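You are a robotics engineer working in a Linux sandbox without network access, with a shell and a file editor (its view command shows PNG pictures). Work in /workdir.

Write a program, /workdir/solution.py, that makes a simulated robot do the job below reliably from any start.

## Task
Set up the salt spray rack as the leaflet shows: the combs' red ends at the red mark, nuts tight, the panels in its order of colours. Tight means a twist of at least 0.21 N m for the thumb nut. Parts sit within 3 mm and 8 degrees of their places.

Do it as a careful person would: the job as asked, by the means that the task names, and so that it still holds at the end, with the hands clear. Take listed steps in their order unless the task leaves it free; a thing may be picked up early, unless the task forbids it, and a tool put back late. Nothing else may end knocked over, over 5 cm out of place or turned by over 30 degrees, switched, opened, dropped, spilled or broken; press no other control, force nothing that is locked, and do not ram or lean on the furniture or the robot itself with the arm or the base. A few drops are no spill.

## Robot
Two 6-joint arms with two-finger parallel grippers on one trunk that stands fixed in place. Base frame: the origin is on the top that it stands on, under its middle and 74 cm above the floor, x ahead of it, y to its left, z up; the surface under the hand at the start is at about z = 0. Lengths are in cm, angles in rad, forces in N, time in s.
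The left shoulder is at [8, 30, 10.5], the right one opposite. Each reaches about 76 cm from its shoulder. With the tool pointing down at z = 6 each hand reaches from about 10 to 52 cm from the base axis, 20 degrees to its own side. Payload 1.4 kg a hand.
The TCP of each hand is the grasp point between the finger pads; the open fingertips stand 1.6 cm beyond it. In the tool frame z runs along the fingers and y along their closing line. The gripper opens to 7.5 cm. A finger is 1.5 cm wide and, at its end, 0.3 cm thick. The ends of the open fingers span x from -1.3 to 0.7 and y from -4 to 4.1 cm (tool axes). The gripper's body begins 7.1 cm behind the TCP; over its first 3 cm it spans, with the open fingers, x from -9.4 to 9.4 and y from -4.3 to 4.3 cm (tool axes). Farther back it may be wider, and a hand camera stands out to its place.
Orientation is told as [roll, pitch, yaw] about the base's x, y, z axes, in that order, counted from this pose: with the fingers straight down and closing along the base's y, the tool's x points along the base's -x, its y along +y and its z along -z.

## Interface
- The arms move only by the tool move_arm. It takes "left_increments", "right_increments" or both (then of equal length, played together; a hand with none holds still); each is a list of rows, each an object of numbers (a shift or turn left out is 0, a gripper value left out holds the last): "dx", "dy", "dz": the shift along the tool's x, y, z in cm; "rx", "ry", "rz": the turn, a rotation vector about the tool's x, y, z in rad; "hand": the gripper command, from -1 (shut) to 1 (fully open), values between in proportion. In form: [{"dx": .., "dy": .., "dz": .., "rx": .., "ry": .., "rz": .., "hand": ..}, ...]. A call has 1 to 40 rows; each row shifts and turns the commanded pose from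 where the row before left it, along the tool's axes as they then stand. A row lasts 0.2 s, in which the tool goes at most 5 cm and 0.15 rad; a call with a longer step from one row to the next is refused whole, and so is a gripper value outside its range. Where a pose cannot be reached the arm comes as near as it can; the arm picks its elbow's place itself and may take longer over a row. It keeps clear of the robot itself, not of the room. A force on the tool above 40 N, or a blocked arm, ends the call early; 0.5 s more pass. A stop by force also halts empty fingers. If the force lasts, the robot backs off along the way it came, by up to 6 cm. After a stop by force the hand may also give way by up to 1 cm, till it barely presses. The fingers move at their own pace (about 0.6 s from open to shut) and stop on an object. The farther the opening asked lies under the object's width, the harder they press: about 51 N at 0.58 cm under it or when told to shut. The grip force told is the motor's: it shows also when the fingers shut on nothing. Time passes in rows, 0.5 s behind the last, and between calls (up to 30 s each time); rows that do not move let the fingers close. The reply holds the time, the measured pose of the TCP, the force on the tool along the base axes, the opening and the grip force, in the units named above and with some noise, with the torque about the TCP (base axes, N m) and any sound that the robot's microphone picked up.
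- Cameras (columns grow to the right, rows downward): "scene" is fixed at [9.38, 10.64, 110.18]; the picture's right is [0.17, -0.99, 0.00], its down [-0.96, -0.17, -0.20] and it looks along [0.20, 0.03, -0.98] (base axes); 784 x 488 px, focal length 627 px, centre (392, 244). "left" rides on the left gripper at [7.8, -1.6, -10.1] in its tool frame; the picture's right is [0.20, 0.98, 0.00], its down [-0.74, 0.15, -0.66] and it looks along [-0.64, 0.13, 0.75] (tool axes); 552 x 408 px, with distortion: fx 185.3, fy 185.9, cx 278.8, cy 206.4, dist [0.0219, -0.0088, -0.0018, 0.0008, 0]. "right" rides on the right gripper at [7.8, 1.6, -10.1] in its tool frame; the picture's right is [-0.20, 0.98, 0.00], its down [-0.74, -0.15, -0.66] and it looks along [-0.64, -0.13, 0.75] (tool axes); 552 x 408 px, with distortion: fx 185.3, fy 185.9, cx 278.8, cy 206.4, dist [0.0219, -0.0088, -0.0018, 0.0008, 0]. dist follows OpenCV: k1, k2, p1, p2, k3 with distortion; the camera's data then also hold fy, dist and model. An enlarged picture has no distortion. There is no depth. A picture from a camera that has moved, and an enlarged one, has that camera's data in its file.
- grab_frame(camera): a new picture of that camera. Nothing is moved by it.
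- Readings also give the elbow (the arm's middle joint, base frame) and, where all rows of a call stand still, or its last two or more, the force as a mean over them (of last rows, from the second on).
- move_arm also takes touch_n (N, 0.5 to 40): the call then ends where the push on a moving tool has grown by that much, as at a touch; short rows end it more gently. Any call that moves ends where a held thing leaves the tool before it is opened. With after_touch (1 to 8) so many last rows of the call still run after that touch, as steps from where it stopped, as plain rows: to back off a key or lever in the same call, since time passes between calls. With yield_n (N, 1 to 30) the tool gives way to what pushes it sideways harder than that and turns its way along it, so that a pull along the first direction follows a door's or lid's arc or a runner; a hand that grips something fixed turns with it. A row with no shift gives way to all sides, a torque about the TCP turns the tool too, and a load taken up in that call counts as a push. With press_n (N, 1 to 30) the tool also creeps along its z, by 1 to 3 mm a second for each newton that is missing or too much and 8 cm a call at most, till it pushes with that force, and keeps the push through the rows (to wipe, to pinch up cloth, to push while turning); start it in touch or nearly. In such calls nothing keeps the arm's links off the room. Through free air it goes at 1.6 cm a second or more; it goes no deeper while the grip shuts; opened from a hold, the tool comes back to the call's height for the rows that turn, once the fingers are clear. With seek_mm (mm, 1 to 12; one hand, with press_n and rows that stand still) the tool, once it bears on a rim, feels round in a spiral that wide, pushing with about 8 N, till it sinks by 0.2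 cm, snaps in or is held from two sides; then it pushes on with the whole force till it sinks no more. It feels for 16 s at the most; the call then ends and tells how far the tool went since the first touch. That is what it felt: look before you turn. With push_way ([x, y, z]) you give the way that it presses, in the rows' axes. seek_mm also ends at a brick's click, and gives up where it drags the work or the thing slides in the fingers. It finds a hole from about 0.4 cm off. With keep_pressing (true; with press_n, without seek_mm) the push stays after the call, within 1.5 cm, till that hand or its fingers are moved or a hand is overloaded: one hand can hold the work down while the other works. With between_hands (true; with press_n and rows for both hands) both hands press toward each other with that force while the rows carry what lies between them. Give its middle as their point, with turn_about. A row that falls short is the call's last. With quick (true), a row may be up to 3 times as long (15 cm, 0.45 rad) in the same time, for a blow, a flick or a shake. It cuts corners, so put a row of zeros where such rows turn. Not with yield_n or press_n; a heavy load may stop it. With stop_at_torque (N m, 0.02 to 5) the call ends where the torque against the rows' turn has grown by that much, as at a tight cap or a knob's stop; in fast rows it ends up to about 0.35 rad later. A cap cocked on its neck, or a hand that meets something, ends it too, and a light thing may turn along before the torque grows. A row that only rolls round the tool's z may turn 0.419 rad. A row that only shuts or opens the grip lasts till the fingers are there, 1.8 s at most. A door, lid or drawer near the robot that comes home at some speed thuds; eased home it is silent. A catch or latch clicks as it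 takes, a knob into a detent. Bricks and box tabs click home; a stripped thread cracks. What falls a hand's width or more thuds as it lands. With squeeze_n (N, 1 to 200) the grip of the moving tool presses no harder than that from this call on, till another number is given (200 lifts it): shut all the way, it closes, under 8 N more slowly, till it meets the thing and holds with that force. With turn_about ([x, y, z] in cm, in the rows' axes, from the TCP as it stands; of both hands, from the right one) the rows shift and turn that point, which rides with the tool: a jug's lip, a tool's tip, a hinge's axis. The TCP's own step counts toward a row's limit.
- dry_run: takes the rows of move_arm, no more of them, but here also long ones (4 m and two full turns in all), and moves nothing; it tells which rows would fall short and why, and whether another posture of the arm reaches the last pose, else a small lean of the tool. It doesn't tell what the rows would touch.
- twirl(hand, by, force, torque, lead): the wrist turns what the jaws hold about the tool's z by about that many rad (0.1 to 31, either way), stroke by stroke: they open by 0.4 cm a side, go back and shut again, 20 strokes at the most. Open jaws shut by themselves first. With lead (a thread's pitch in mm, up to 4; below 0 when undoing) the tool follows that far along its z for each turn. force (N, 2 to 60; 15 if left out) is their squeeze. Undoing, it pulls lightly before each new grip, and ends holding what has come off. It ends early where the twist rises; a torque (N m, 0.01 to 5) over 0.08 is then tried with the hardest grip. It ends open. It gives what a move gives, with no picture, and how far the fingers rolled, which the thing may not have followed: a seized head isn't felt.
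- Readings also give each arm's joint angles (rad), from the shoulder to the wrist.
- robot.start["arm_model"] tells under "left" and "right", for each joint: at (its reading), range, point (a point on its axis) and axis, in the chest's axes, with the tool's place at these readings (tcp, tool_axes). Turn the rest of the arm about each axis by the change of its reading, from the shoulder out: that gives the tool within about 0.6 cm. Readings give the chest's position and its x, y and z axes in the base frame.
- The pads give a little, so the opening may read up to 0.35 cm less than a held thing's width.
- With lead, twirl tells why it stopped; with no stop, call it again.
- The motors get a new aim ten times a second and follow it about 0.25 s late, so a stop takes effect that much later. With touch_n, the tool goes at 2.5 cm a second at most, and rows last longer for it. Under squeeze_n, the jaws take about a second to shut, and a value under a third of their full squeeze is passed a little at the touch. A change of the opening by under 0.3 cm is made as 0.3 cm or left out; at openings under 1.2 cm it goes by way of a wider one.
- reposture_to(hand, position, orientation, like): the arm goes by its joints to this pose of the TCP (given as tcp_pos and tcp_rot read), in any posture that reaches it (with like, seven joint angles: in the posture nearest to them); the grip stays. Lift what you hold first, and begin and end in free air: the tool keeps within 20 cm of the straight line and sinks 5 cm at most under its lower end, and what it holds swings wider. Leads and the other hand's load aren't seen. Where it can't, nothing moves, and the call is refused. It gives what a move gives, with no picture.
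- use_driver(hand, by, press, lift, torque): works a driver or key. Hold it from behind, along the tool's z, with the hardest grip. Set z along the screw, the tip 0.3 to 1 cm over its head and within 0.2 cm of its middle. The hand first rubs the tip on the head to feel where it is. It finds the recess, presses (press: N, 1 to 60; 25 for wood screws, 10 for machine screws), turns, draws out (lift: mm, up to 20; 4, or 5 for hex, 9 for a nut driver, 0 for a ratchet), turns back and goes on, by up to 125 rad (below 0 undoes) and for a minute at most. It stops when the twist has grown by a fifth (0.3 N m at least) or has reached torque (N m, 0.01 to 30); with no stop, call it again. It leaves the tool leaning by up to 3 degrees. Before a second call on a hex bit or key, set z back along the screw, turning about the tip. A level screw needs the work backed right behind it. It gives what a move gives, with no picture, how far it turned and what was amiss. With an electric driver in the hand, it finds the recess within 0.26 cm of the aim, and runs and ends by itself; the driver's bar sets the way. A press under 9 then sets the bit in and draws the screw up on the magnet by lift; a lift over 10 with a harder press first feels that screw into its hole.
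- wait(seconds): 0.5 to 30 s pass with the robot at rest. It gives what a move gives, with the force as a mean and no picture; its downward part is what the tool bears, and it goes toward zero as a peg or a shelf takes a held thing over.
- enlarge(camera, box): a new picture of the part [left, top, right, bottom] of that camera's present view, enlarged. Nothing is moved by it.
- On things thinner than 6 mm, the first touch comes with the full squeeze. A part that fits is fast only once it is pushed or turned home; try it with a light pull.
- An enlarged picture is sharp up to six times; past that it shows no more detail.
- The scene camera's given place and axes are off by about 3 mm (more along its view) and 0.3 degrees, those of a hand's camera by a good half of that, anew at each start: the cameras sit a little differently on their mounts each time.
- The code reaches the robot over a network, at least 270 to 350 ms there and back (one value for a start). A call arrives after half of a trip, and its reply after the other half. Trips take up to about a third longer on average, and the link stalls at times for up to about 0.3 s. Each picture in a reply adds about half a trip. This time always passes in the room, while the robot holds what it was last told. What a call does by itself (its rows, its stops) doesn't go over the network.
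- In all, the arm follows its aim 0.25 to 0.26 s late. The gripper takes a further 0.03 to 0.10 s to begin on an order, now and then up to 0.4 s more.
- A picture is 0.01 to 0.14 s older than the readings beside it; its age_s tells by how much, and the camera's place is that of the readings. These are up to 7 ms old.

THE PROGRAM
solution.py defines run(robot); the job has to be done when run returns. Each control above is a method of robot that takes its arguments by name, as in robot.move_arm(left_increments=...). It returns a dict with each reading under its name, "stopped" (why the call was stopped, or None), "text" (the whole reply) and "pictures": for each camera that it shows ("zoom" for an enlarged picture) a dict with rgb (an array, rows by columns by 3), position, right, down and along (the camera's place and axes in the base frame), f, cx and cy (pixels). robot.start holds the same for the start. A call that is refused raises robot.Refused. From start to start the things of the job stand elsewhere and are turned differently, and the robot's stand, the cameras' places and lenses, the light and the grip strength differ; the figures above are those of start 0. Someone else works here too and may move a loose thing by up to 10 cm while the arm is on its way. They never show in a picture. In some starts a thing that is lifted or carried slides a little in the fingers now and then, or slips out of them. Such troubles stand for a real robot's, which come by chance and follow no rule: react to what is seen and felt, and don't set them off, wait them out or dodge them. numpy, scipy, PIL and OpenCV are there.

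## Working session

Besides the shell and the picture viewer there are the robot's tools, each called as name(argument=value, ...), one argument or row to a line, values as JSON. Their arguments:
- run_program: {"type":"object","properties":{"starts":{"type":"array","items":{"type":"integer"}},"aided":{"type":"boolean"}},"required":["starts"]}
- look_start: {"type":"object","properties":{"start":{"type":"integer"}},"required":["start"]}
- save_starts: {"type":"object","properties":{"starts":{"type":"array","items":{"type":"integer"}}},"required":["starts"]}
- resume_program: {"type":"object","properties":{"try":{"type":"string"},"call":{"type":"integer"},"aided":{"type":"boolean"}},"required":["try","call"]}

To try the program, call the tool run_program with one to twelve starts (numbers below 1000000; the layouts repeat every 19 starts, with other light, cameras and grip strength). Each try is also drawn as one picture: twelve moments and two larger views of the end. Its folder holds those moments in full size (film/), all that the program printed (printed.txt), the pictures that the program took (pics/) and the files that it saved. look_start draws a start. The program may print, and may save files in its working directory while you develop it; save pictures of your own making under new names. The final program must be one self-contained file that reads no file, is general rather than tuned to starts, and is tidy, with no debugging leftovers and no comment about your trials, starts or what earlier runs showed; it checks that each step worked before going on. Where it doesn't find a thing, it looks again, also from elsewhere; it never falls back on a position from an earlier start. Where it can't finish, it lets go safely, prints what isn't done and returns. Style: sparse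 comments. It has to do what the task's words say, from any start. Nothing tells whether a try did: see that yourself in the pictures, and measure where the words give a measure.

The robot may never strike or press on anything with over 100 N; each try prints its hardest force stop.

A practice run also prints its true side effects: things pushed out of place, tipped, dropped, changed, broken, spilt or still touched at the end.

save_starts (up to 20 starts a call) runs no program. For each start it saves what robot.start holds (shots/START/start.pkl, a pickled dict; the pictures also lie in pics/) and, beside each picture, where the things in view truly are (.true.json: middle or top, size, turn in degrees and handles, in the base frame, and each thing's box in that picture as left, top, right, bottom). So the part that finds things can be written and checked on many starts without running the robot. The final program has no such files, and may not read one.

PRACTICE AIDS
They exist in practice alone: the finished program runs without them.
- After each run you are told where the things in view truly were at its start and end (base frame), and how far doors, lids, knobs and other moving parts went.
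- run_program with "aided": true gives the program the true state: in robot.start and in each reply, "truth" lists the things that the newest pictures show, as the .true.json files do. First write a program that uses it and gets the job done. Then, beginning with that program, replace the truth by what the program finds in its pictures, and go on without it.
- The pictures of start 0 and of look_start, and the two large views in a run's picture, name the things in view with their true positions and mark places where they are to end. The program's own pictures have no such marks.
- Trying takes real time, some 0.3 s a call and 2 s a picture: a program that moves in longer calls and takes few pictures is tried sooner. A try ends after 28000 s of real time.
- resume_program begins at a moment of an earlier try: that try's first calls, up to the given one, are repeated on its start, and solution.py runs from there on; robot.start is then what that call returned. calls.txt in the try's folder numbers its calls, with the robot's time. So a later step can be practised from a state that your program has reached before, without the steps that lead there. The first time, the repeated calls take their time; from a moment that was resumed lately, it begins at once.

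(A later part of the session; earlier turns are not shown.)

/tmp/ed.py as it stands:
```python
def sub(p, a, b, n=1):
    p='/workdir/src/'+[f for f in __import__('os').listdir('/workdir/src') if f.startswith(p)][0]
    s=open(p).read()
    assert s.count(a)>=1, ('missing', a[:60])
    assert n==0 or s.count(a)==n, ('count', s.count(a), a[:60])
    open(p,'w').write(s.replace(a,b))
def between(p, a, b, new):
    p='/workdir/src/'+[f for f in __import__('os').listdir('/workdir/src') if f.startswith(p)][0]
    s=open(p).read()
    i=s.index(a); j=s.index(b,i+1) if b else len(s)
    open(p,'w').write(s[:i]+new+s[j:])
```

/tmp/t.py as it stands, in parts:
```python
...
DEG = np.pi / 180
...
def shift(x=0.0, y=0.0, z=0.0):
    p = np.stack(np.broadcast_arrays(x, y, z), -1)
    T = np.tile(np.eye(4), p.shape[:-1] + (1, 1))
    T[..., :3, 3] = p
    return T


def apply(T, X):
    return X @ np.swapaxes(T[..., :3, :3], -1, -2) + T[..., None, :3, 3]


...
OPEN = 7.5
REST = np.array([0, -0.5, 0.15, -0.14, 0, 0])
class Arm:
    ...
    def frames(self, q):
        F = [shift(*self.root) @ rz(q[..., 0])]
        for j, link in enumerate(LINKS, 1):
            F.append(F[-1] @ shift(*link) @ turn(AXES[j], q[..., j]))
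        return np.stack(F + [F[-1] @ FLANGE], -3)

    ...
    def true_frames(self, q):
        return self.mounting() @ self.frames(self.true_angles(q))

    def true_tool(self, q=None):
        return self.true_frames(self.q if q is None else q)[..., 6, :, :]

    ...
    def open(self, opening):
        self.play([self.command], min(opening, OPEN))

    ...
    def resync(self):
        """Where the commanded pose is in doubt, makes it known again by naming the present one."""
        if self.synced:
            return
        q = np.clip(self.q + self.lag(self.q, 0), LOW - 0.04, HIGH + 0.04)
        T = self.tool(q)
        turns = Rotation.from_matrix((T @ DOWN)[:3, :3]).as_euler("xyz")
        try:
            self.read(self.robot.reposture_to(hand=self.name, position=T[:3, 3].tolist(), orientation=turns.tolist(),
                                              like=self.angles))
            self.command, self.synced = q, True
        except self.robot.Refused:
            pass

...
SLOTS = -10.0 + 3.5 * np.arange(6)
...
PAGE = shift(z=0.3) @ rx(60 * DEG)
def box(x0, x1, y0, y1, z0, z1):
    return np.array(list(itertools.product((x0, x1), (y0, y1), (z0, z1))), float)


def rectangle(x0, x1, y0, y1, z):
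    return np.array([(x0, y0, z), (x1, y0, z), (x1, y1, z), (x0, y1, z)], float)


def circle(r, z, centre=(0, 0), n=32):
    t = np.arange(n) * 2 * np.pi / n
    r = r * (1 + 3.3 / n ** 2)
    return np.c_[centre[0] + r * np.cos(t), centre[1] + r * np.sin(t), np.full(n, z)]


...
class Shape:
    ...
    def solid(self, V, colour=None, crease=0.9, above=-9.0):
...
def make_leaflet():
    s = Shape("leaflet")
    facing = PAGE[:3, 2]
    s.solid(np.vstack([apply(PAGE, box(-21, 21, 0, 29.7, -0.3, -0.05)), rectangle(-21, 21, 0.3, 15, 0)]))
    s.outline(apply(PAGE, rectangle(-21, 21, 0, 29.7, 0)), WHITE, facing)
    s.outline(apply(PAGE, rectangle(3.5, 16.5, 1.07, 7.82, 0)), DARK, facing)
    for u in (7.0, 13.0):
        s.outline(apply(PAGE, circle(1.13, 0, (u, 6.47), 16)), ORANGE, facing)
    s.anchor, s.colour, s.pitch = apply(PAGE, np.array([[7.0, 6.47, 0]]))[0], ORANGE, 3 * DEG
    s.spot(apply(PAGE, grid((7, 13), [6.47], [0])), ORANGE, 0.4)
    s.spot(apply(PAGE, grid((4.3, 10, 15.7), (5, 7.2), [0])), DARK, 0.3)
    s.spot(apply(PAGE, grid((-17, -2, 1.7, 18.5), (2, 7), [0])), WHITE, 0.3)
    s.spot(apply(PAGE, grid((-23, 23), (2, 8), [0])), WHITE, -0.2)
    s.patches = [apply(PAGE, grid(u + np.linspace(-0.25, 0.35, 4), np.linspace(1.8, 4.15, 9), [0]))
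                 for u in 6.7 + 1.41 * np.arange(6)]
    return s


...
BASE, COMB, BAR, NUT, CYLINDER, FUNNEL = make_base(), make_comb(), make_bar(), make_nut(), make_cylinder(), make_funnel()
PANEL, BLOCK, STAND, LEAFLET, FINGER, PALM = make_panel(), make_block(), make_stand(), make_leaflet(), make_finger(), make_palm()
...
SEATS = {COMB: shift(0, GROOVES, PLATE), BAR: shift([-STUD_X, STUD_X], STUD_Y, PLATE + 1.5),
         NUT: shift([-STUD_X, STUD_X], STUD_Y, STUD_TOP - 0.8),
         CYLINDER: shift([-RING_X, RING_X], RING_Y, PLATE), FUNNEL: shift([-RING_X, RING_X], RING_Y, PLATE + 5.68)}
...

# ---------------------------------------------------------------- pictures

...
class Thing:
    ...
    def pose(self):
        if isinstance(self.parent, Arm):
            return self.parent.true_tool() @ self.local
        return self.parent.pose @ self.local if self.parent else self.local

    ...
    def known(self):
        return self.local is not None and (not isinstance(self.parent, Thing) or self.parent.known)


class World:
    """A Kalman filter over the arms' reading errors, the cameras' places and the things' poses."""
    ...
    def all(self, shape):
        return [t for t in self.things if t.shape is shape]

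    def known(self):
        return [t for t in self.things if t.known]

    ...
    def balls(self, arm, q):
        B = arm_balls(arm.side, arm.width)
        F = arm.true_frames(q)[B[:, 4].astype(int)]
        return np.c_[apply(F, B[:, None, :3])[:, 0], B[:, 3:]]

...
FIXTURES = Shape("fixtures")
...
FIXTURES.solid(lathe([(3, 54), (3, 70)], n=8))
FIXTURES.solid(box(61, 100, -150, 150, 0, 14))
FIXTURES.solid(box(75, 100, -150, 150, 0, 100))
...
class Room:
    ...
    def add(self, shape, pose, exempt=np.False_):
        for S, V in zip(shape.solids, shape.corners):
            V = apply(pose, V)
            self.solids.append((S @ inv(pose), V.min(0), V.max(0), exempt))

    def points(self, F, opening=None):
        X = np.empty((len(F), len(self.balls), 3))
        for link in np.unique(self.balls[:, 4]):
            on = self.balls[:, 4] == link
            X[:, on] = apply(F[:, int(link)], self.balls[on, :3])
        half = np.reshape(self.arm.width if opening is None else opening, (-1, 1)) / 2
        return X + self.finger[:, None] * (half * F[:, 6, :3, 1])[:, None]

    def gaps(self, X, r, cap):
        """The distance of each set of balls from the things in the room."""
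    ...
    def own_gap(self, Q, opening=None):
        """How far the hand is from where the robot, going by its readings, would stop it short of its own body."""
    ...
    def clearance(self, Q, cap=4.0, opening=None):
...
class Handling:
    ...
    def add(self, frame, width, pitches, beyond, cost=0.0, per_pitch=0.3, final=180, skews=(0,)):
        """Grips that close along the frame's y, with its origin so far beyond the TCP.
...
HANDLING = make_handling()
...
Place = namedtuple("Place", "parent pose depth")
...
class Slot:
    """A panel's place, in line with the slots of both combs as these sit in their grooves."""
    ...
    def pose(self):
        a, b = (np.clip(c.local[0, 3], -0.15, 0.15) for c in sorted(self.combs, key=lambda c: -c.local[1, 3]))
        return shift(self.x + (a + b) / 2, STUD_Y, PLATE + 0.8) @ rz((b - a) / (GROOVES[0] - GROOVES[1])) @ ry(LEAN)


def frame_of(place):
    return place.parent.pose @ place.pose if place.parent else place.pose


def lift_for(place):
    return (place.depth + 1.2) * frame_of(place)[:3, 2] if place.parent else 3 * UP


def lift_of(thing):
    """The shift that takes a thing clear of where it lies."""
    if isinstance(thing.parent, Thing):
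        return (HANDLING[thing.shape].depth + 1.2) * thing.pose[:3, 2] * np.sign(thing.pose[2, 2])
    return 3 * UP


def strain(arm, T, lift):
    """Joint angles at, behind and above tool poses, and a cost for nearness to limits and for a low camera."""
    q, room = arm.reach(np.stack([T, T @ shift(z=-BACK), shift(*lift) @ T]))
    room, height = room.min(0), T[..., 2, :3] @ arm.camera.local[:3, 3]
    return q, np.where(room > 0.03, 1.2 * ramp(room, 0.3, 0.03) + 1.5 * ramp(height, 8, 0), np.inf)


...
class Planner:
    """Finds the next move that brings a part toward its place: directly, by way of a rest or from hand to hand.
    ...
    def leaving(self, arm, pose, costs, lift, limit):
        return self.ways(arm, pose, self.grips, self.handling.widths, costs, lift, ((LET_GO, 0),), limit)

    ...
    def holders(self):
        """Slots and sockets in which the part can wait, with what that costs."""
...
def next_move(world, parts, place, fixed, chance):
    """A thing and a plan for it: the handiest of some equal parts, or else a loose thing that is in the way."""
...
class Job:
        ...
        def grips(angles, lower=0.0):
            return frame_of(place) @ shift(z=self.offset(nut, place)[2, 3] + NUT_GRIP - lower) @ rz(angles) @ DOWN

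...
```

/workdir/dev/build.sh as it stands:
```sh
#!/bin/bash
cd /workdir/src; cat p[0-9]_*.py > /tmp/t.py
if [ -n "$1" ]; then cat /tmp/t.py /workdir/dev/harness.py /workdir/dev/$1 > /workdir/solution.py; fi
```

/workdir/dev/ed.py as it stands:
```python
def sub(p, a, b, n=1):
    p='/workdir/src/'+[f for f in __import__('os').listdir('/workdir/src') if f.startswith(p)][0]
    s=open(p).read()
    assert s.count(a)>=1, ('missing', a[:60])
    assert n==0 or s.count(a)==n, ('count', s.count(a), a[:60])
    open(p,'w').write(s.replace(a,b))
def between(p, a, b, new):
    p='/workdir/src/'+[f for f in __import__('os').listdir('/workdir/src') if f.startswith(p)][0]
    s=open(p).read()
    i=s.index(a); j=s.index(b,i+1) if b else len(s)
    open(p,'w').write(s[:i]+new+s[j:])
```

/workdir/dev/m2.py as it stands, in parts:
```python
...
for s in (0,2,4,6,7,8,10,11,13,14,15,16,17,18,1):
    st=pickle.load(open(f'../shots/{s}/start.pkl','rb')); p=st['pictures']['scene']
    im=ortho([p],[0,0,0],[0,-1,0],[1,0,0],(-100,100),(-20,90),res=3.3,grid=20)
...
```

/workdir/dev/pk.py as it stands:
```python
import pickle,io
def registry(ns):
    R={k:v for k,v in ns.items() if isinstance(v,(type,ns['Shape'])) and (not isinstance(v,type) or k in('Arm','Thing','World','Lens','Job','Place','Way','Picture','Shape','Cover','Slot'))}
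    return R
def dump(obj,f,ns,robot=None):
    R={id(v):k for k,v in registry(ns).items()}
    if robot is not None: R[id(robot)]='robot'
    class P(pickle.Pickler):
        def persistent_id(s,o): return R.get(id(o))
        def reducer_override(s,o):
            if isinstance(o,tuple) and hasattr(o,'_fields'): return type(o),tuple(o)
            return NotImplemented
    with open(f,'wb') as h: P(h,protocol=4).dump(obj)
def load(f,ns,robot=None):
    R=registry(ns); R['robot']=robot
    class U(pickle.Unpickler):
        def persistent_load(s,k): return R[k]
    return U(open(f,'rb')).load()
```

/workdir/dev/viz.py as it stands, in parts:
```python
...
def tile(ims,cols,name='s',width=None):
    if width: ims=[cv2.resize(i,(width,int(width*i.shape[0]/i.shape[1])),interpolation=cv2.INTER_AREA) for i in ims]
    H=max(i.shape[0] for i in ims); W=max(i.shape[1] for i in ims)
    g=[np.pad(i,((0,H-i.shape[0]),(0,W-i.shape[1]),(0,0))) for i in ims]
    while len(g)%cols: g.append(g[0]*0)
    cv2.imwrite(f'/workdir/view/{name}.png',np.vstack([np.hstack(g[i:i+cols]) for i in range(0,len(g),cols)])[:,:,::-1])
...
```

```bash
cd /workdir/dev; export OMP_NUM_THREADS=1 OPENBLAS_NUM_THREADS=1; cat why.py; cat > y1.py <<'E'
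from viz import *
import pk
def load(s):
    w=pk.load(f'../worlds/start{s}.pkl',vars(TT)); w.passing=False
    for a in w.arms: a.q=REST.copy(); a.barred=[]
    return w
def starts(w,t):
    p=Planner(w,t,0.2); h=p.handling
    for arm in w.arms:
        q,cost=strain(arm,(t.pose@h.twins)[:,None]@h.approaches,lift_of(t))
        ok=np.isfinite(cost); print(arm.name,'reachable',ok.sum(),'of',ok.size)
        j,i=np.nonzero(ok)
        if len(i):
            c=np.array([p.rooms[arm].clearance(Q[j,i],1.5,np.minimum(h.spans[i]+1.1,OPEN)) for Q in q])
            print(' clear',(c.min(0)>0.08).sum(), 'best',np.sort(c.min(0))[::-1][:5])
        print(' starts',[(f,round(x.cost,1),h.final[f]) for f,x in p.starts(arm,h.costs,1500).items()][:10])
if __name__=='__main__':
    w=load(5)
    for t in w.all(BAR): print(t.pose[:3,3]); starts(w,t)
    w=load(7)
    for t in w.all(FUNNEL): print(t.pose); starts(w,t)
    w=load(3)
    for t in w.all(NUT): print(t.pose); starts(w,t)
E
python y1.py
```

```text
from viz import *
def why(world,room,q,opening):
    """limiting terms for one posture"""
    X,F=room.points(q,opening); r,hand=room.balls[:,3],room.balls[:,4]>3; out={}
    h=X[...,2]-r; out['table']=(h+np.abs(room.finger)*np.interp(h,(0.05,0.2,1.2),(0,0.7,0))).min()
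    names=['fix']*len(FIXTURES.solids)
    keep=room.solids
    for t in [None]+world.known():
        room.solids=[]; room.add(FIXTURES if t is None else t.shape,np.eye(4) if t is None else t.pose)
        g=[room.gaps(X[:,i:i+1],r[i:i+1],3.0,False)[0] for i in range(len(r))]; i=int(np.argmin(g))
        if g[i]<1: out[f'{t.shape.name if t else "fix"}{world.things.index(t) if t else ""}@{room.balls[i,:3].round(1).tolist()}L{room.balls[i,4]:.0f}']=g[i]
    room.solids=keep
    for n,(a,b,radius) in zip(('column','upper'),((room.arm.root*[1,1,0],room.arm.root,5.5),(F[:,1,None,:3,3],F[:,2,None,:3,3],4.0))):
        t=np.clip(((X[:,hand]-a)*(b-a)).sum(-1)/((b-a)**2).sum(-1),0,1)
        d=(norm(X[:,hand]-a-t[...,None]*(b-a),axis=-1)-radius-r[hand])[0]; out[f'{n}@{room.balls[hand][d.argmin(),:3].round(1).tolist()}']=d.min()
    return {k:round(float(v),2) for k,v in sorted(out.items(),key=lambda kv:kv[1]) if v<0.6}
def explain(pl,arm,pose,costs,lift,gap,n=3):
    h=pl.handling; fam=np.flatnonzero(np.isfinite(costs)); poses=pose@h.twins
    q,cost=strain(arm,poses[:,None]@pl.grips[fam],lift); j,i=np.nonzero(np.isfinite(cost))
    if not len(i): return
    op=np.minimum(h.widths[fam[i]]+gap,OPEN)
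    C=np.array([pl.rooms[arm].clearance(Q[j,i],1.5,op) for Q in q])
    for k in np.argsort(-C.min(0))[:n]:
        s=C[:,k].argmin(); T=arm.true_tool(q[s,j[k],i[k]])
        print('     ',arm.name,'fam',fam[i[k]],'clear',C[:,k],'q',(q[s,j[k],i[k]]/DEG).round(),'z',T[:3,2],why(pl.world,pl.rooms[arm],q[s,j[k],i[k]],op[k]))
[55.81  6.05  0.48]
left reachable 90 of 1896
 clear 0 best [-0.79 -0.79 -0.88 -0.88 -0.95]
 starts []
right reachable 34 of 1896
 clear 0 best [-4.42 -4.42 -4.42 -4.42 -4.42]
 starts []
[15.49  7.22  0.5 ]
left reachable 612 of 1896
 clear 122 best [0.98 0.98 0.98 0.98 0.98]
 starts [(np.int64(316), np.float64(0.9), np.float64(0.0)), (np.int64(423), np.float64(0.2), np.float64(0.0)), (np.int64(202), np.float64(2.0), np.float64(0.0)), (np.int64(150), np.float64(1.9), np.float64(0.0)), (np.int64(97), np.float64(0.8), np.float64(0.0)), (np.int64(214), np.float64(1.6), np.float64(0.0)), (np.int64(169), np.float64(2.1), np.float64(0.0)), (np.int64(211), np.float64(2.0), np.float64(0.0)), (np.int64(151), np.float64(2.0), np.float64(0.0)), (np.int64(281), np.float64(1.9), np.float64(0.0))]
right reachable 724 of 1896
 clear 192 best [0.98 0.98 0.98 0.98 0.98]
 starts [(np.int64(19), np.float64(1.3), np.float64(0.0)), (np.int64(152), np.float64(0.4), np.float64(0.0)), (np.int64(150), np.float64(1.2), np.float64(0.0)), (np.int64(25), np.float64(0.3), np.float64(0.0)), (np.int64(34), np.float64(1.2), np.float64(0.0)), (np.int64(243), np.float64(0.2), np.float64(0.0)), (np.int64(261), np.float64(0.4), np.float64(0.0)), (np.int64(97), np.float64(0.4), np.float64(0.0)), (np.int64(100), np.float64(1.1), np.float64(0.0)), (np.int64(205), np.float64(0.3), np.float64(0.0))]
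[[  1.     0.    -0.01  39.43]
 [  0.     1.     0.   -34.75]
 [  0.01  -0.     1.    -0.33]
 [  0.     0.     0.     1.  ]]
left reachable 31 of 1704
 clear 0 best [-2.17 -2.99 -3.   -3.26 -3.27]
 starts []
right reachable 307 of 1704
 clear 231 best [1.5 1.5 1.5 1.5 1.5]
 starts [(np.int64(32), np.float64(0.3), np.float64(0.0)), (np.int64(31), np.float64(0.0), np.float64(0.0)), (np.int64(43), np.float64(0.0), np.float64(0.0)), (np.int64(44), np.float64(0.5), np.float64(0.0)), (np.int64(29), np.float64(0.1), np.float64(0.0)), (np.int64(30), np.float64(0.0), np.float64(0.0)), (np.int64(36), np.float64(0.1), np.float64(0.0)), (np.int64(35), np.float64(0.2), np.float64(0.0)), (np.int64(27), np.float64(0.4), np.float64(0.0)), (np.int64(23), np.float64(1.3), np.float64(0.0))]
[[  0.8    0.22  -0.56  43.24]
 [ -0.6    0.26  -0.76 -67.96]
 [ -0.02   0.94   0.34   0.21]
 [  0.     0.     0.     1.  ]]
left reachable 0 of 1704
 starts []
right reachable 136 of 1704
 clear 9 best [1.07 1.05 1.04 1.04 1.03]
 starts [(np.int64(8), np.float64(3.4), np.float64(0.0)), (np.int64(49), np.float64(1.0), np.float64(0.0)), (np.int64(50), np.float64(0.9), np.float64(0.0)), (np.int64(51), np.float64(0.9), np.float64(0.0)), (np.int64(52), np.float64(0.9), np.float64(0.0)), (np.int64(47), np.float64(1.2), np.float64(0.0)), (np.int64(48), np.float64(1.1), np.float64(0.0)), (np.int64(53), np.float64(1.4), np.float64(0.0)), (np.int64(9), np.float64(2.0), np.float64(0.0))]
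[[  1.    -0.     0.    23.39]
 [  0.     1.    -0.   -23.9 ]
 [ -0.     0.     1.    -0.  ]
 [  0.     0.     0.     1.  ]]
left reachable 33 of 600
 clear 5 best [0.92 0.92 0.67 0.38 0.15]
 starts [(np.int64(10), np.float64(3.3), np.float64(inf)), (np.int64(9), np.float64(1.4), np.float64(inf))]
right reachable 125 of 600
 clear 58 best [1. 1. 1. 1. 1.]
 starts [(np.int64(11), np.float64(0.1), np.float64(inf)), (np.int64(12), np.float64(0.0), np.float64(0.0)), (np.int64(13), np.float64(0.2), np.float64(inf)), (np.int64(14), np.float64(1.2), np.float64(inf)), (np.int64(10), np.float64(0.7), np.float64(inf)), (np.int64(9), np.float64(1.8), np.float64(inf))]
[[ -0.95   0.    -0.32  15.85]
 [ -0.32  -0.     0.95 -25.55]
 [  0.     1.     0.     1.4 ]
 [  0.     0.     0.     1.  ]]
left reachable 43 of 600
 clear 4 best [ 0.38  0.37  0.1   0.09 -0.34]
 starts [(np.int64(16), np.float64(3.2), np.float64(inf)), (np.int64(15), np.float64(4.9), np.float64(inf))]
right reachable 108 of 600
 clear 10 best [0.94 0.94 0.88 0.76 0.74]
 starts [(np.int64(7), np.float64(2.8), np.float64(inf)), (np.int64(17), np.float64(2.3), np.float64(inf)), (np.int64(6), np.float64(1.0), np.float64(inf)), (np.int64(18), np.float64(1.7), np.float64(inf)), (np.int64(5), np.float64(2.6), np.float64(inf)), (np.int64(24), np.float64(2.6), np.float64(inf)), (np.int64(8), np.float64(4.6), np.float64(inf)), (np.int64(19), np.float64(2.7), np.float64(inf))]
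```

```bash
cd /workdir/dev; export OMP_NUM_THREADS=1 OPENBLAS_NUM_THREADS=1; cat > y2.py <<'E'
from y1 import *
w=load(3)
for sh in (COMB,BAR):
    for t,p in zip(w.all(sh),SEATS[sh]): t.parent,t.local=w.base,p
t=w.all(NUT)[1]; w.all(NUT)[0].parent,w.all(NUT)[0].local=w.base,SEATS[NUT][0]@shift(z=-1.7)
place=Place(w.base,SEATS[NUT][1],0.8); h=HANDLING[NUT]
for it in range(8):
    t,plan=next_move(w,[t],place,[],0.2)
    c,way,(where,how)=plan
    print(round(c,1),way.arm.name,way.family,'to',where.parent,frame_of(where)[:3,3],'axis',(frame_of(where)@how)[:3,2])
    if not isinstance(t.parent,Arm): t.last=t.pose; t.parent,t.local=way.arm,inv(h.grips[way.family]); way.arm.held,way.arm.family=t,way.family
    elif where is place: break
    else: t.parent.held=None; t.parent,t.local=where.parent,where.pose@how
E
python y2.py
```

```text
5.5 right 6 to None [ 30.54 -12.96   0.  ] axis [0.92 0.39 0.  ]
4.6 right 6 to None [47.55  0.28  0.  ] axis [ 0.49 -0.87  0.  ]
4.9 right 6 to None [ 23.74 -16.23   0.  ] axis [0.47 0.89 0.  ]
4.6 right 6 to None [  8.89 -11.38   0.  ] axis [0.95 0.3  0.  ]
4.5 left 17 to None [41.99  1.    0.  ] axis [0.1 1.  0. ]
4.4 left 17 to None [45.67 26.01  0.  ] axis [-0.83 -0.56  0.  ]
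4.5 left 17 to None [44.83  2.52  0.  ] axis [-0.42  0.91  0.  ]
4.4 left 17 to None [10.28 10.    0.  ] axis [0.28 0.96 0.  ]
```

```bash
cd /workdir/dev; export OMP_NUM_THREADS=1 OPENBLAS_NUM_THREADS=1; cat > why.py <<'E'
from viz import *
def why(world,room,q,opening):
    X=room.points(room.arm.true_frames(q[None]),opening); r=room.balls[:,3]; out={}
    h=X[...,2]-r; h=(h+np.abs(room.finger)*np.interp(h,(0.05,0.2,1.2),(0,0.7,0)))[0]; out[f'table@{room.balls[h.argmin(),:3].round(1).tolist()}']=h.min()
    keep=room.solids
    for t in [None]+world.known():
        room.solids=[]; room.add(FIXTURES if t is None else t.shape,np.eye(4) if t is None else t.pose)
        g=[room.gaps(X[:,i:i+1],r[i:i+1],3.0)[0] for i in range(len(r))]; i=int(np.argmin(g))
        if g[i]<1: out[f'{t.shape.name if t else "fix"}{world.things.index(t) if t else ""}@{room.balls[i,:3].round(1).tolist()}L{room.balls[i,4]:.0f}']=g[i]
    room.solids=keep
    out['own']=room.own_gap(q,opening)[0]
    return {k:round(float(v),2) for k,v in sorted(out.items(),key=lambda kv:kv[1]) if v<0.6}
def explain(pl,arm,pose,costs,lift,gap,n=3,grips=None):
    h=pl.handling; fam=np.flatnonzero(np.isfinite(costs)); poses=pose@h.twins; grips=pl.grips if grips is None else grips
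    q,cost=strain(arm,poses[:,None]@grips[fam],lift); j,i=np.nonzero(np.isfinite(cost))
    if not len(i): print('   ',arm.name,'none reachable'); return
    op=np.minimum(h.spans[fam[i]]+gap,OPEN)
    C=np.array([pl.rooms[arm].clearance(Q[j,i],1.5,op) for Q in q])
    for k in np.argsort(-C.min(0))[:n]:
        s=C[:,k].argmin(); T=arm.true_tool(q[s,j[k],i[k]])
        print('     ',arm.name,'fam',fam[i[k]],'clear',C[:,k],'q',(q[s,j[k],i[k]]/DEG).round(),'z',T[:3,2],why(pl.world,pl.rooms[arm],q[s,j[k],i[k]],op[k]))
E
cat > y3.py <<'E'
from y1 import *
from why import *
w=load(5)
for t,p in zip(w.all(COMB),SEATS[COMB]): t.parent,t.local=w.base,p
t=w.all(BAR)[0]; print(t.pose, w.leaflet.pose)
p=Planner(w,t,0.2)
for arm in w.arms: explain(p,arm,t.pose,p.handling.costs,lift_of(t),1.1,8,p.handling.approaches)
E
python y3.py
```

```text
[[ 0.86 -0.51  0.   55.81]
 [ 0.51  0.86 -0.    6.05]
 [ 0.    0.    1.    0.48]
 [ 0.    0.    0.    1.  ]] [[ 0.05  1.   -0.   47.26]
 [-1.    0.05  0.   34.01]
 [ 0.    0.    1.    0.06]
 [ 0.    0.    0.    1.  ]]
      left fam 233 clear [-0.23 -0.37 -0.23] q [-23.  32.  -0. -71.  -6.  -3.] z [ 0.53 -0.36 -0.77] {'leaflet0@[0.0, 1.2, -5.6]L6': -0.37}
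      left fam 182 clear [-0.23 -0.37 -0.23] q [-23.  32.  -0. -71.  -6.  -3.] z [ 0.53 -0.36 -0.77] {'leaflet0@[0.0, 1.2, -5.6]L6': -0.37}
      left fam 290 clear [-0.48 -0.11 -0.48] q [-25.  39. -13. -66.  -5.  -2.] z [ 0.53 -0.36 -0.77] {'fix@[-8.8, 1.2, -5.6]L6': -0.48}
      left fam 125 clear [-0.48 -0.11 -0.48] q [-25.  39. -13. -66.  -5.  -2.] z [ 0.53 -0.36 -0.77] {'fix@[-8.8, 1.2, -5.6]L6': -0.48}
      left fam 80 clear [-0.79 -0.44 -0.74] q [-23.  43. -18. -55.  -5.  -4.] z [ 0.41 -0.28 -0.87] {'leaflet0@[-0.2, 3.0, -7.4]L6': -0.79, 'fix@[-8.8, 1.2, -5.6]L6': -0.49, 'table@[0.5, -0.2, 1.5]': -0.06, 'bar11@[0.4, 0.4, -0.3]L6': 0.38}
      left fam 335 clear [-0.79 -0.44 -0.74] q [-23.  43. -18. -55.  -5.  -4.] z [ 0.41 -0.28 -0.87] {'leaflet0@[-0.2, 3.0, -7.4]L6': -0.79, 'fix@[-8.8, 1.2, -5.6]L6': -0.49, 'table@[0.5, -0.2, 1.5]': -0.06, 'bar11@[0.4, 0.4, -0.3]L6': 0.38}
      left fam 71 clear [-0.88 -0.61 -0.56] q [-22.  47. -22. -59. -22. -25.] z [ 0.33 -0.55 -0.77] {'fix@[-8.2, 3.0, -7.4]L6': -0.88, 'leaflet0@[8.8, -1.7, -11.0]L6': -0.34, 'table@[0.5, -0.2, 1.5]': 0.05, 'bar11@[0.5, 0.2, 1.5]L6': 0.57}
      left fam 414 clear [-0.88 -0.61 -0.56] q [-22.  47. -22. -59. -22. -25.] z [ 0.33 -0.55 -0.77] {'fix@[-8.2, 3.0, -7.4]L6': -0.88, 'leaflet0@[8.8, -1.7, -11.0]L6': -0.34, 'table@[0.5, -0.2, 1.5]': 0.05, 'bar11@[0.5, 0.2, 1.5]L6': 0.57}
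      right fam 470 clear [-4.42 -4.42 -2.61] q [  53.   71.  -10. -153.  -50.   87.] z [ 1.    0.02 -0.  ] {'table@[-0.2, 3.0, -7.4]': -4.42, 'funnel3@[16.3, 0.0, 6.0]L2': -2.35, 'base1@[0.0, 0.0, 7.4]L4': -1.3, 'leaflet0@[-5.5, -1.0, -4.3]L6': -0.7, 'comb8@[0.0, 0.0, 7.4]L4': -0.1, 'comb7@[0.0, 0.0, 3.7]L4': -0.09, 'bar11@[-1.2, -0.2, 0.7]L6': 0.57}
      right fam 435 clear [-4.42 -4.42 -2.61] q [  53.   71.  -10. -153.  -50.   87.] z [ 1.    0.02 -0.  ] {'table@[-0.2, 3.0, -7.4]': -4.42, 'funnel3@[16.3, 0.0, 6.0]L2': -2.35, 'base1@[0.0, 0.0, 7.4]L4': -1.3, 'leaflet0@[-5.5, -1.0, -4.3]L6': -0.7, 'comb8@[0.0, 0.0, 7.4]L4': -0.1, 'comb7@[0.0, 0.0, 3.7]L4': -0.09, 'bar11@[-1.2, -0.2, 0.7]L6': 0.57}
      right fam 449 clear [-4.42 -4.42 -1.68] q [  51.   70.   -7. -155.  -48.   87.] z [ 1.    0.02 -0.  ] {'table@[-0.2, 3.0, -7.4]': -4.42, 'leaflet0@[-8.2, 0.0, -7.4]L6': -0.83, 'funnel3@[16.3, 0.0, 6.0]L2': -0.81, 'base1@[0.0, 0.0, 7.4]L4': 0.43, 'bar11@[-0.6, -0.2, 1.5]L6': 0.57}
      right fam 456 clear [-4.42 -4.42 -1.68] q [  51.   70.   -7. -155.  -48.   87.] z [ 1.    0.02 -0.  ] {'table@[-0.2, 3.0, -7.4]': -4.42, 'leaflet0@[-8.2, 0.0, -7.4]L6': -0.83, 'funnel3@[16.3, 0.0, 6.0]L2': -0.81, 'base1@[0.0, 0.0, 7.4]L4': 0.43, 'bar11@[-0.6, -0.2, 1.5]L6': 0.57}
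      right fam 468 clear [-4.42 -4.42 -3.46] q [  53.   62.   13. -168.  -35.   87.] z [0.96 0.27 0.  ] {'table@[-0.2, 3.0, -7.4]': -4.42, 'funnel3@[0.0, 0.0, 3.7]L4': -2.72, 'nut9@[21.0, 0.0, 6.0]L2': -1.42, 'stand13@[21.0, 0.0, 6.0]L2': -0.54}
      right fam 437 clear [-4.42 -4.42 -3.46] q [  53.   62.   13. -168.  -35.   87.] z [0.96 0.27 0.  ] {'table@[-0.2, 3.0, -7.4]': -4.42, 'funnel3@[0.0, 0.0, 3.7]L4': -2.72, 'nut9@[21.0, 0.0, 6.0]L2': -1.42, 'stand13@[21.0, 0.0, 6.0]L2': -0.54}
      right fam 463 clear [-4.42 -4.42 -1.83] q [  49.   69.   -5. -156.  -46.   87.] z [ 1.    0.02 -0.  ] {'table@[-0.2, 3.0, -7.4]': -4.42, 'leaflet0@[-8.2, 0.0, -7.4]L6': -1.26, 'funnel3@[0.0, 0.0, 7.4]L4': -0.93, 'stand13@[21.0, 0.0, 6.0]L2': 0.08, 'bar11@[-0.6, -0.2, 1.5]L6': 0.57}
      right fam 442 clear [-4.42 -4.42 -1.83] q [  49.   69.   -5. -156.  -46.   87.] z [ 1.    0.02 -0.  ] {'table@[-0.2, 3.0, -7.4]': -4.42, 'leaflet0@[-8.2, 0.0, -7.4]L6': -1.26, 'funnel3@[0.0, 0.0, 7.4]L4': -0.93, 'stand13@[21.0, 0.0, 6.0]L2': 0.08, 'bar11@[-0.6, -0.2, 1.5]L6': 0.57}
```

View /workdir/shots/5/pics/000_scene.png

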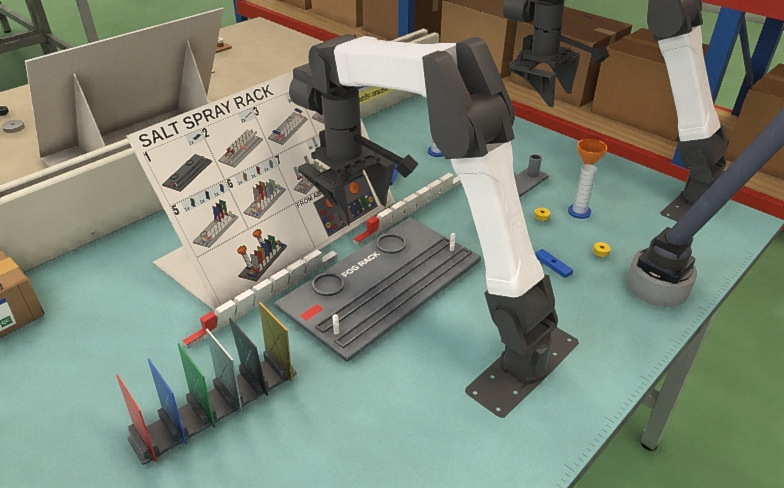

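```bash
cd /workdir/dev; export OMP_NUM_THREADS=1 OPENBLAS_NUM_THREADS=1; python - <<'E'
from ed import *
sub('p2',"""    s.solid(np.vstack([apply(PAGE, box(-21, 21, 0, 29.7, -0.3, -0.05)), rectangle(-21, 21, 0.3, 15, 0)]))
""","""    s.solid(apply(PAGE, box(-21, 21, 0, 29.7, -0.5, -0.05)))
    s.solid(box(-21, 21, 0.6, 15, 0, 0.4))
    s.solid(np.vstack([apply(PAGE, box(-14, 14, 0, 29.7, -0.3, -0.05)), rectangle(-14, 14, 0.3, 15, 0)]))
""")
E
./build.sh; python y3.py 2>&1 | grep left | cut -c1-200 | head -4
cat > y4.py <<'E'
from y1 import *
from why import *
w=load(7)
for sh in (COMB,BAR,CYLINDER):
    for t,p in zip(w.all(sh),SEATS[sh]): t.parent,t.local=w.base,p
for t,p in zip(w.all(NUT),SEATS[NUT]): t.parent,t.local=w.base,p@shift(z=-0.7)
for t,x in zip(w.all(PANEL),SLOTS): t.parent,t.local=w.base,Slot(w,x).pose
t=w.all(FUNNEL)[1]; h=HANDLING[FUNNEL]
pitch=lambda f: int(round(np.arctan2(-h.grips[f][0,2],-h.grips[f][2,2])/DEG))
p=Planner(w,t,0.2)
for arm in w.arms:
    print(arm.name,'starts',sorted((pitch(f),h.widths[f]) for f in p.starts(arm,h.costs,1500)))
    for S in SEATS[FUNNEL]:
        pl=Place(w.base,S,h.depth); print('  ends',sorted(pitch(f) for f in p.leaving(arm,frame_of(pl),h.costs+h.final,lift_for(pl),1500)))
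    for c,pl,_ in p.holders(): print('  stand',sorted(pitch(f) for f in p.leaving(arm,frame_of(pl),h.costs+h.final,lift_for(pl),1500)))
for S in SEATS[FUNNEL]:
  for k in range(3): 
    r=p.plan(Place(w.base,S,h.depth)); print(r and (r[0],r[1].arm.name,pitch(r[1].family),type(r[2][1])))
E
python y4.py | sed 's/np.float64//g'
```

```text
      left fam 233 clear [-0.23 -0.37 -0.23] q [-23.  32.  -0. -71.  -6.  -3.] z [ 0.53 -0.36 -0.77] {'leaflet0@[0.0, 1.2, -5.6]L6': -0.37}
      left fam 182 clear [-0.23 -0.37 -0.23] q [-23.  32.  -0. -71.  -6.  -3.] z [ 0.53 -0.36 -0.77] {'leaflet0@[0.0, 1.2, -5.6]L6': -0.37}
      left fam 290 clear [-0.48 -0.11 -0.48] q [-25.  39. -13. -66.  -5.  -2.] z [ 0.53 -0.36 -0.77] {'fix@[-8.8, 1.2, -5.6]L6': -0.48}
      left fam 125 clear [-0.48 -0.11 -0.48] q [-25.  39. -13. -66.  -5.  -2.] z [ 0.53 -0.36 -0.77] {'fix@[-8.8, 1.2, -5.6]L6': -0.48}
left starts []
  ends [-90, -85, -80, -75, -70, -65, -60, -55, -50, -45]
  ends []
  stand []
  stand []
right starts []
  ends [-65, -60, -55, -50, -45, -40, -35, -30, -25, -20, -15, -10, 25, 30, 35, 40, 45]
  ends [-55, -50, -45, -40, -35, -30, -25, -20, -15, 25, 30, 35, 40]
  stand [-75, -70, -65, -60, -55, -50, -45, -40, -35, 20, 25, 30, 35, 40, 45, 50, 55, 60, 65, 70, 75]
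  stand [-75, -70, -65, -60, -55, -50, -45, -40, -35, -30, -25, 5, 10, 15, 20, 25, 30, 35, 40, 45, 50, 55, 60, 65, 70, 75]
None
None
None
None
None
None
```

```bash
cd /workdir/dev; export OMP_NUM_THREADS=1 OPENBLAS_NUM_THREADS=1; cat > y5.py <<'E'
from viz import *
ims=[]
for s in range(19):
    st=pickle.load(open(f'../shots/{s}/start.pkl','rb')); d=st['pictures']['scene']
    k=3.2
    xs=np.arange(82,44,-1/k); ys=np.arange(70,-85,-1/k)
    X=np.stack(np.meshgrid(xs,ys,indexing='ij'),-1); X=np.dstack([X,np.zeros(X.shape[:2])])-np.array(d['position'])
    z=X@np.array(d['along']); u=d['cx']+d['f']*(X@np.array(d['right']))/z; v=d['cy']+d['f']*(X@np.array(d['down']))/z
    im=cv2.remap(np.ascontiguousarray(d['rgb']),u.astype(np.float32),v.astype(np.float32),cv2.INTER_LINEAR)
    for x in (61,): im[int((82-x)*k),::3]=(255,0,255)
    cv2.putText(im,str(s),(5,15),0,0.5,(255,255,0)); ims.append(im)
tile(ims,3)
E
python y5.py
```

```text
(no output)
```

View /workdir/view/s.png

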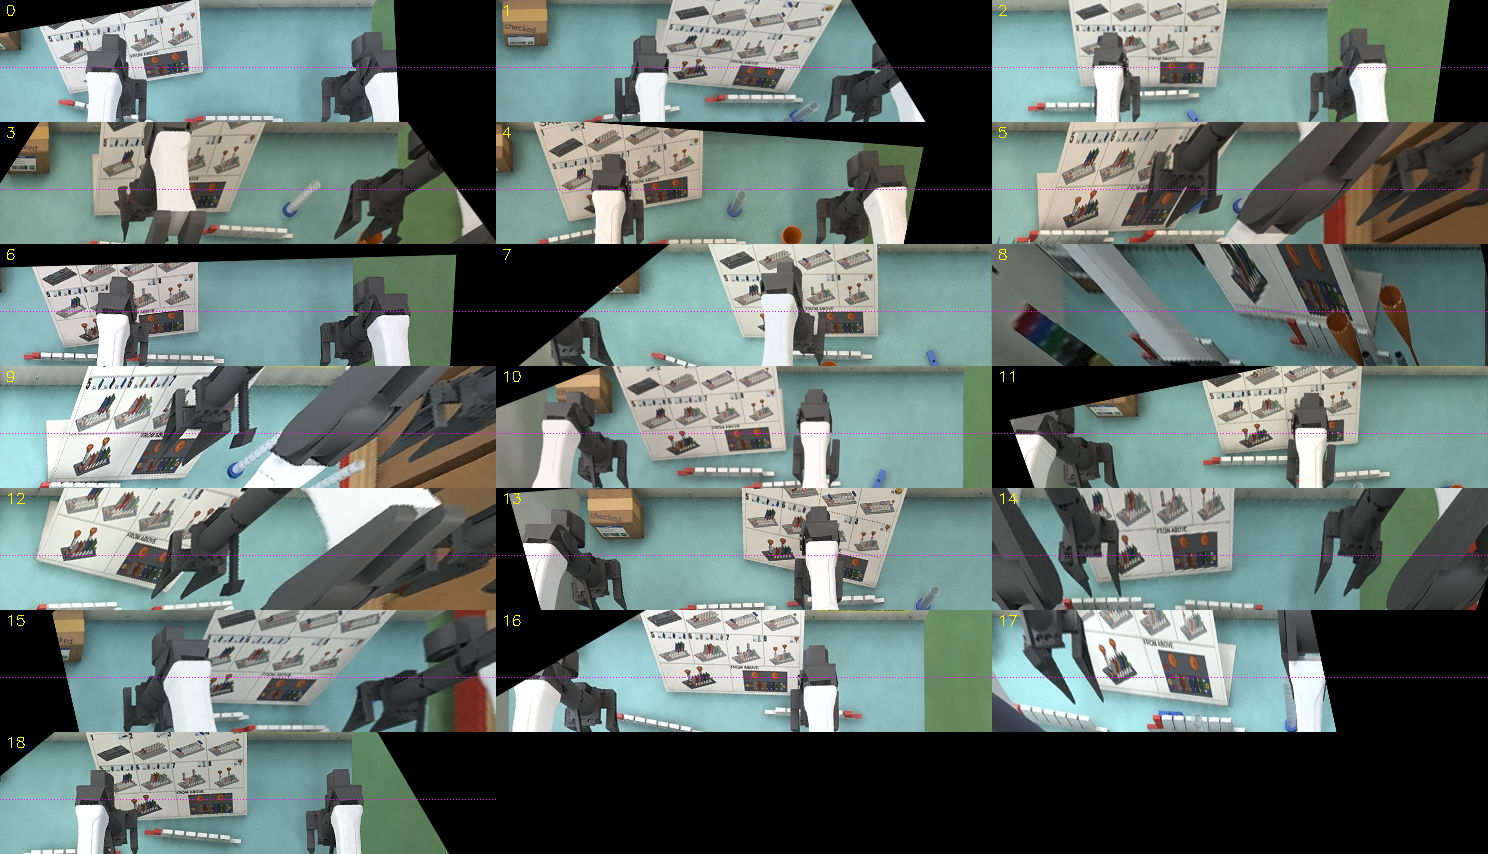

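```bash
cd /workdir/dev; export OMP_NUM_THREADS=1 OPENBLAS_NUM_THREADS=1; python - <<'E'
from ed import *
sub('p5',"FIXTURES.solid(box(61, 100,","FIXTURES.solid(box(64, 100,")
E
./build.sh; python y3.py 2>&1 | grep left | cut -c1-200 | head -8; cat >> y4.py <<'E'
explain(p,w.arms[1],t.pose,h.costs,lift_of(t),1.1,8,h.approaches)
print([pitch(f) for f in range(len(h.costs))])
E
python y4.py | tail -9 | sed 's/np.float64//g'
```

```text
      left fam 119 clear [-0.06  0.81  0.97] q [-25.  50. -30. -50.  -4.  -2.] z [ 0.41 -0.28 -0.87] {'table@[0.5, -0.2, 1.5]': -0.06, 'bar11@[0.4, 0.4, -0.3]L6': 0.38}
      left fam 296 clear [-0.06  0.81  0.97] q [-25.  50. -30. -50.  -4.  -2.] z [ 0.41 -0.28 -0.87] {'table@[0.5, -0.2, 1.5]': -0.06, 'bar11@[0.4, 0.4, -0.3]L6': 0.38}
      left fam 368 clear [-0.07  1.5   0.41] q [-26.  53. -35. -48.  -4.  -2.] z [ 0.41 -0.28 -0.87] {'table@[0.5, -0.2, 1.5]': -0.07, 'bar11@[0.4, 0.4, -0.3]L6': 0.38, 'fix@[-8.8, 1.2, -5.6]L6': 0.41
      left fam 47 clear [-0.07  1.5   0.41] q [-26.  53. -35. -48.  -4.  -2.] z [ 0.41 -0.28 -0.87] {'table@[0.5, -0.2, 1.5]': -0.07, 'bar11@[0.4, 0.4, -0.3]L6': 0.38, 'fix@[-8.8, 1.2, -5.6]L6': 0.41}
      left fam 188 clear [-0.06 -0.12  0.53] q [-24.  41. -21. -50.  -5.  -4.] z [ 0.41 -0.28 -0.87] {'leaflet0@[-0.2, 3.0, -7.4]L6': -0.12}
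      left fam 227 clear [-0.06 -0.12  0.53] q [-24.  41. -21. -50.  -5.  -4.] z [ 0.41 -0.28 -0.87] {'leaflet0@[-0.2, 3.0, -7.4]L6': -0.12}
      left fam 290 clear [-0.13 -0.11  1.09] q [-25.  41.  -9. -71.  -5.  -2.] z [ 0.53 -0.36 -0.77] {'table@[0.5, -0.2, 1.5]': -0.13, 'bar11@[0.4, 0.4, -0.3]L6': 0.25}
      left fam 125 clear [-0.13 -0.11  1.09] q [-25.  41.  -9. -71.  -5.  -2.] z [ 0.53 -0.36 -0.77] {'table@[0.5, -0.2, 1.5]': -0.13, 'bar11@[0.4, 0.4, -0.3]L6': 0.25}
      right fam 19 clear [-0.52  0.11 -0.19] q [-66.  45. -16. -64.  29. -47.] z [ 0.61 -0.23 -0.76] {'table@[0.5, -0.2, 1.5]': -0.52, 'panel19@[0.0, 0.0, 6.0]L1': -0.24, 'panel18@[0.0, 0.0, 6.0]L1': -0.12, 'funnel4@[0.5, 0.2, 0.7]L6': 0.54}
      right fam 20 clear [-0.53  0.06 -0.24] q [-67.  49. -24. -56.  33. -44.] z [ 0.63 -0.15 -0.76] {'table@[-0.6, -0.2, 1.5]': -0.53, 'panel19@[0.0, 0.0, 6.0]L1': -0.28, 'panel18@[0.0, 0.0, 6.0]L1': -0.15, 'funnel4@[0.5, 0.2, 0.7]L6': 0.54}
      right fam 18 clear [-0.55  0.15 -0.14] q [-65.  41.  -9. -71.  24. -49.] z [ 0.58 -0.31 -0.76] {'table@[0.5, -0.2, 1.5]': -0.55, 'panel19@[0.0, 0.0, 6.0]L1': -0.22, 'panel18@[0.0, 0.0, 6.0]L1': -0.1, 'funnel4@[0.5, 0.2, 0.7]L6': 0.54}
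      right fam 21 clear [-0.57  0.01 -0.31] q [-67.  55. -34. -47.  37. -41.] z [ 0.66 -0.06 -0.75] {'table@[-0.6, -0.2, 1.5]': -0.57, 'panel19@[0.0, 0.0, 6.0]L1': -0.33, 'panel18@[0.0, 0.0, 6.0]L1': -0.21, 'funnel4@[-1.0, 0.4, -0.3]L6': 0.55}
      right fam 17 clear [-0.57  0.17 -0.12] q [-63.  38.  -3. -77.  19. -51.] z [ 0.54 -0.39 -0.74] {'table@[0.5, -0.2, 1.5]': -0.57, 'panel19@[0.0, 0.0, 6.0]L1': -0.2, 'panel18@[0.0, 0.0, 6.0]L1': -0.1, 'funnel4@[0.5, 0.2, 0.7]L6': 0.54}
      right fam 11 clear [-0.59 -0.34 -0.34] q [ -54.   29.   19. -106.  -14.  -59.] z [ 0.25 -0.78 -0.57] {'table@[0.5, -0.2, 1.5]': -0.59, 'panel19@[0.0, 0.0, 6.0]L1': -0.54, 'panel18@[0.0, 0.0, 6.0]L1': -0.37, 'stand13@[-0.2, -3.0, -7.4]L6': 0.49, 'funnel4@[-0.8, 0.2, 0.7]L6': 0.54}
      right fam 16 clear [-0.59  0.17 -0.11] q [-62.  35.   2. -82.  14. -53.] z [ 0.5  -0.47 -0.73] {'table@[0.5, -0.2, 1.5]': -0.59, 'panel19@[0.0, 0.0, 6.0]L1': -0.21, 'panel18@[0.0, 0.0, 6.0]L1': -0.12, 'funnel4@[0.5, 0.2, 0.7]L6': 0.55}
      right fam 12 clear [-0.6  -0.06 -0.25] q [ -55.   29.   17. -102.   -8.  -58.] z [ 0.31 -0.73 -0.61] {'table@[0.5, -0.2, 1.5]': -0.6, 'panel19@[0.0, 0.0, 6.0]L1': -0.43, 'panel18@[0.0, 0.0, 6.0]L1': -0.34, 'funnel4@[-0.8, 0.2, 0.7]L6': 0.54}
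[-160, -155, -150, -145, -140, -135, -130, -125, -120, -115, -110, -105, -100, -95, -90, -85, -80, -75, -70, -65, -60, -55, -50, -45, -40, -35, -30, -25, -20, -15, -10, -5, 0, 5, 10, 15, 20, 25, 30, 35, 40, 45, 50, 55, 60, 65, 70, 75, 80, 85, 90, 95, 100, 105, 110, 115, 120, 125, 130, 135, -100, -120, -140, -160, -180, 80, 100, 120, 140, 160, 180]
```

```bash
cd /workdir/dev; export OMP_NUM_THREADS=1 OPENBLAS_NUM_THREADS=1; cat >> y4.py <<'E'
for f in (8,9,47,49,51,53):
    c=h.costs+np.inf; c[f]=0; print(pitch(f)); explain(p,w.arms[1],t.pose,c,lift_of(t),1.1,1,h.approaches)
print(w.base.pose, w.things[19].pose, w.arms[1].errors)
E
python y4.py | tail -21 | sed 's/np.float64//g'
```

```text
      right fam 12 clear [-0.6  -0.06 -0.25] q [ -55.   29.   17. -102.   -8.  -58.] z [ 0.31 -0.73 -0.61] {'table@[0.5, -0.2, 1.5]': -0.6, 'panel19@[0.0, 0.0, 6.0]L1': -0.43, 'panel18@[0.0, 0.0, 6.0]L1': -0.34, 'funnel4@[-0.8, 0.2, 0.7]L6': 0.54}
[-160, -155, -150, -145, -140, -135, -130, -125, -120, -115, -110, -105, -100, -95, -90, -85, -80, -75, -70, -65, -60, -55, -50, -45, -40, -35, -30, -25, -20, -15, -10, -5, 0, 5, 10, 15, 20, 25, 30, 35, 40, 45, 50, 55, 60, 65, 70, 75, 80, 85, 90, 95, 100, 105, 110, 115, 120, 125, 130, 135, -100, -120, -140, -160, -180, 80, 100, 120, 140, 160, 180]
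-120
      right fam 8 clear [-1.17 -0.89 -1.02] q [-46.  34.   7. -89. -39. -62.] z [-0.1  -0.83 -0.54] {'panel19@[0.0, 0.0, 6.0]L1': -1.17, 'panel18@[0.0, 0.0, 6.0]L1': -0.67, 'table@[0.5, -0.2, 1.5]': 0.04, 'panel17@[0.0, 0.0, 6.0]L1': 0.53, 'funnel4@[-0.8, 0.2, 0.7]L6': 0.55}
-115
      right fam 9 clear [-1.14 -0.85 -1.  ] q [-47.  34.   6. -86. -33. -62.] z [-0.04 -0.8  -0.6 ] {'panel19@[0.0, 0.0, 6.0]L1': -1.14, 'panel18@[0.0, 0.0, 6.0]L1': -0.62, 'table@[0.5, -0.2, 1.5]': 0.0, 'funnel4@[0.1, -0.2, 0.7]L6': 0.55, 'panel17@[0.0, 0.0, 6.0]L1': 0.58}
75
      right fam 47 clear [-1.92 -1.79 -1.92] q [-49.  49. -39. -28.  -0. 112.] z [ 0.14 -0.2  -0.97] {'panel19@[0.0, 0.0, 6.0]L1': -1.92, 'panel18@[0.0, 0.0, 6.0]L1': -1.26, 'funnel4@[-0.1, 0.2, 1.5]L6': 0.39}
85
      right fam 49 clear [-2.06 -1.8  -2.  ] q [-46.  47. -26. -42. -10. 109.] z [ 0.04 -0.34 -0.94] {'panel19@[0.0, 0.0, 6.0]L1': -2.06, 'panel18@[0.0, 0.0, 6.0]L1': -1.24, 'funnel4@[0.5, -0.2, 0.7]L6': 0.54}
95
      right fam 51 clear [-1.29 -0.94 -1.13] q [-44.  36.   3. -77. -17. 112.] z [ 0.16 -0.59 -0.79] {'panel19@[0.0, 0.0, 6.0]L1': -1.29, 'panel18@[0.0, 0.0, 6.0]L1': -0.77, 'table@[-0.6, 0.2, 1.5]': -0.09, 'panel17@[0.0, 0.0, 6.0]L1': 0.43, 'stand13@[-7.3, 1.2, -5.6]L6': 0.47, 'funnel4@[-0.4, 0.2, 0.7]L6': 0.55}
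105
      right fam 53 clear [-1.44 -1.09 -1.25] q [-41.  38.   5. -83. -28. 110.] z [ 0.06 -0.7  -0.71] {'panel19@[0.0, 0.0, 6.0]L1': -1.44, 'table@[-8.8, 1.2, -5.6]': -1.03, 'panel18@[0.0, 0.0, 6.0]L1': -0.94, 'stand13@[-4.4, 1.0, -4.3]L6': -0.02, 'panel17@[0.0, 0.0, 6.0]L1': 0.26, 'funnel4@[0.1, 0.2, 0.7]L6': 0.55}
[[ -0.04   1.     0.    22.09]
 [ -1.    -0.04  -0.   -23.93]
 [ -0.    -0.     1.     0.02]
 [  0.     0.     0.     1.  ]] [[ -0.04   1.    -0.01  18.14]
 [ -0.94  -0.04  -0.34 -31.3 ]
 [ -0.34  -0.     0.94   2.22]
 [  0.     0.     0.     1.  ]] [-0.    0.    0.01  0.06 -0.02 -0.07  0.    0.    0.    0.    0.    0.    0.    0.    0.    0.    0.    0.    1.47  0.77 -0.22 -0.01 -0.01 -0.  ]
```

```bash
cd /workdir/dev; export OMP_NUM_THREADS=1 OPENBLAS_NUM_THREADS=1; cat > y6.py <<'E'
from viz import *
class R:
    def __init__(s,n): s.start=pickle.load(open(f'../shots/{n}/start.pkl','rb'))
ims=[]
for n,side in ((5,0),(9,0),(8,0),(8,1)):
    r=R(n); w=World(r); d=r.start['pictures']['scene']; k=3
    im=cv2.resize(np.ascontiguousarray(d['rgb']),None,fx=k,fy=k,interpolation=cv2.INTER_CUBIC)
    a=w.arms[side]; B=w.balls(a,a.q); B=B[B[:,4]<5]; B=np.vstack([B,np.r_[a.frames(a.q)[1][:3,3],0.3,0]])
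    X=B[:,:3]-np.array(d['position']); z=X@np.array(d['along']); U=np.c_[d['cx']+d['f']*(X@np.array(d['right']))/z,d['cy']+d['f']*(X@np.array(d['down']))/z]*k
    for u,rr in zip(U,B[:,3]*d['f']/z*k): cv2.circle(im,tuple(u.astype(int).tolist()),int(rr),(255,0,255),1)
    lo=np.maximum(U.min(0)-200,0).astype(int); hi=(U.max(0)+200).astype(int); im=im[lo[1]:hi[1],lo[0]:hi[0]]
    ims.append(cv2.resize(im,(int(im.shape[1]*600/im.shape[0]),600),interpolation=cv2.INTER_AREA))
cv2.imwrite('/workdir/view/s.png',np.hstack(ims[:3])[:,:,::-1])
E
python y6.py
```

```text
(no output)
```

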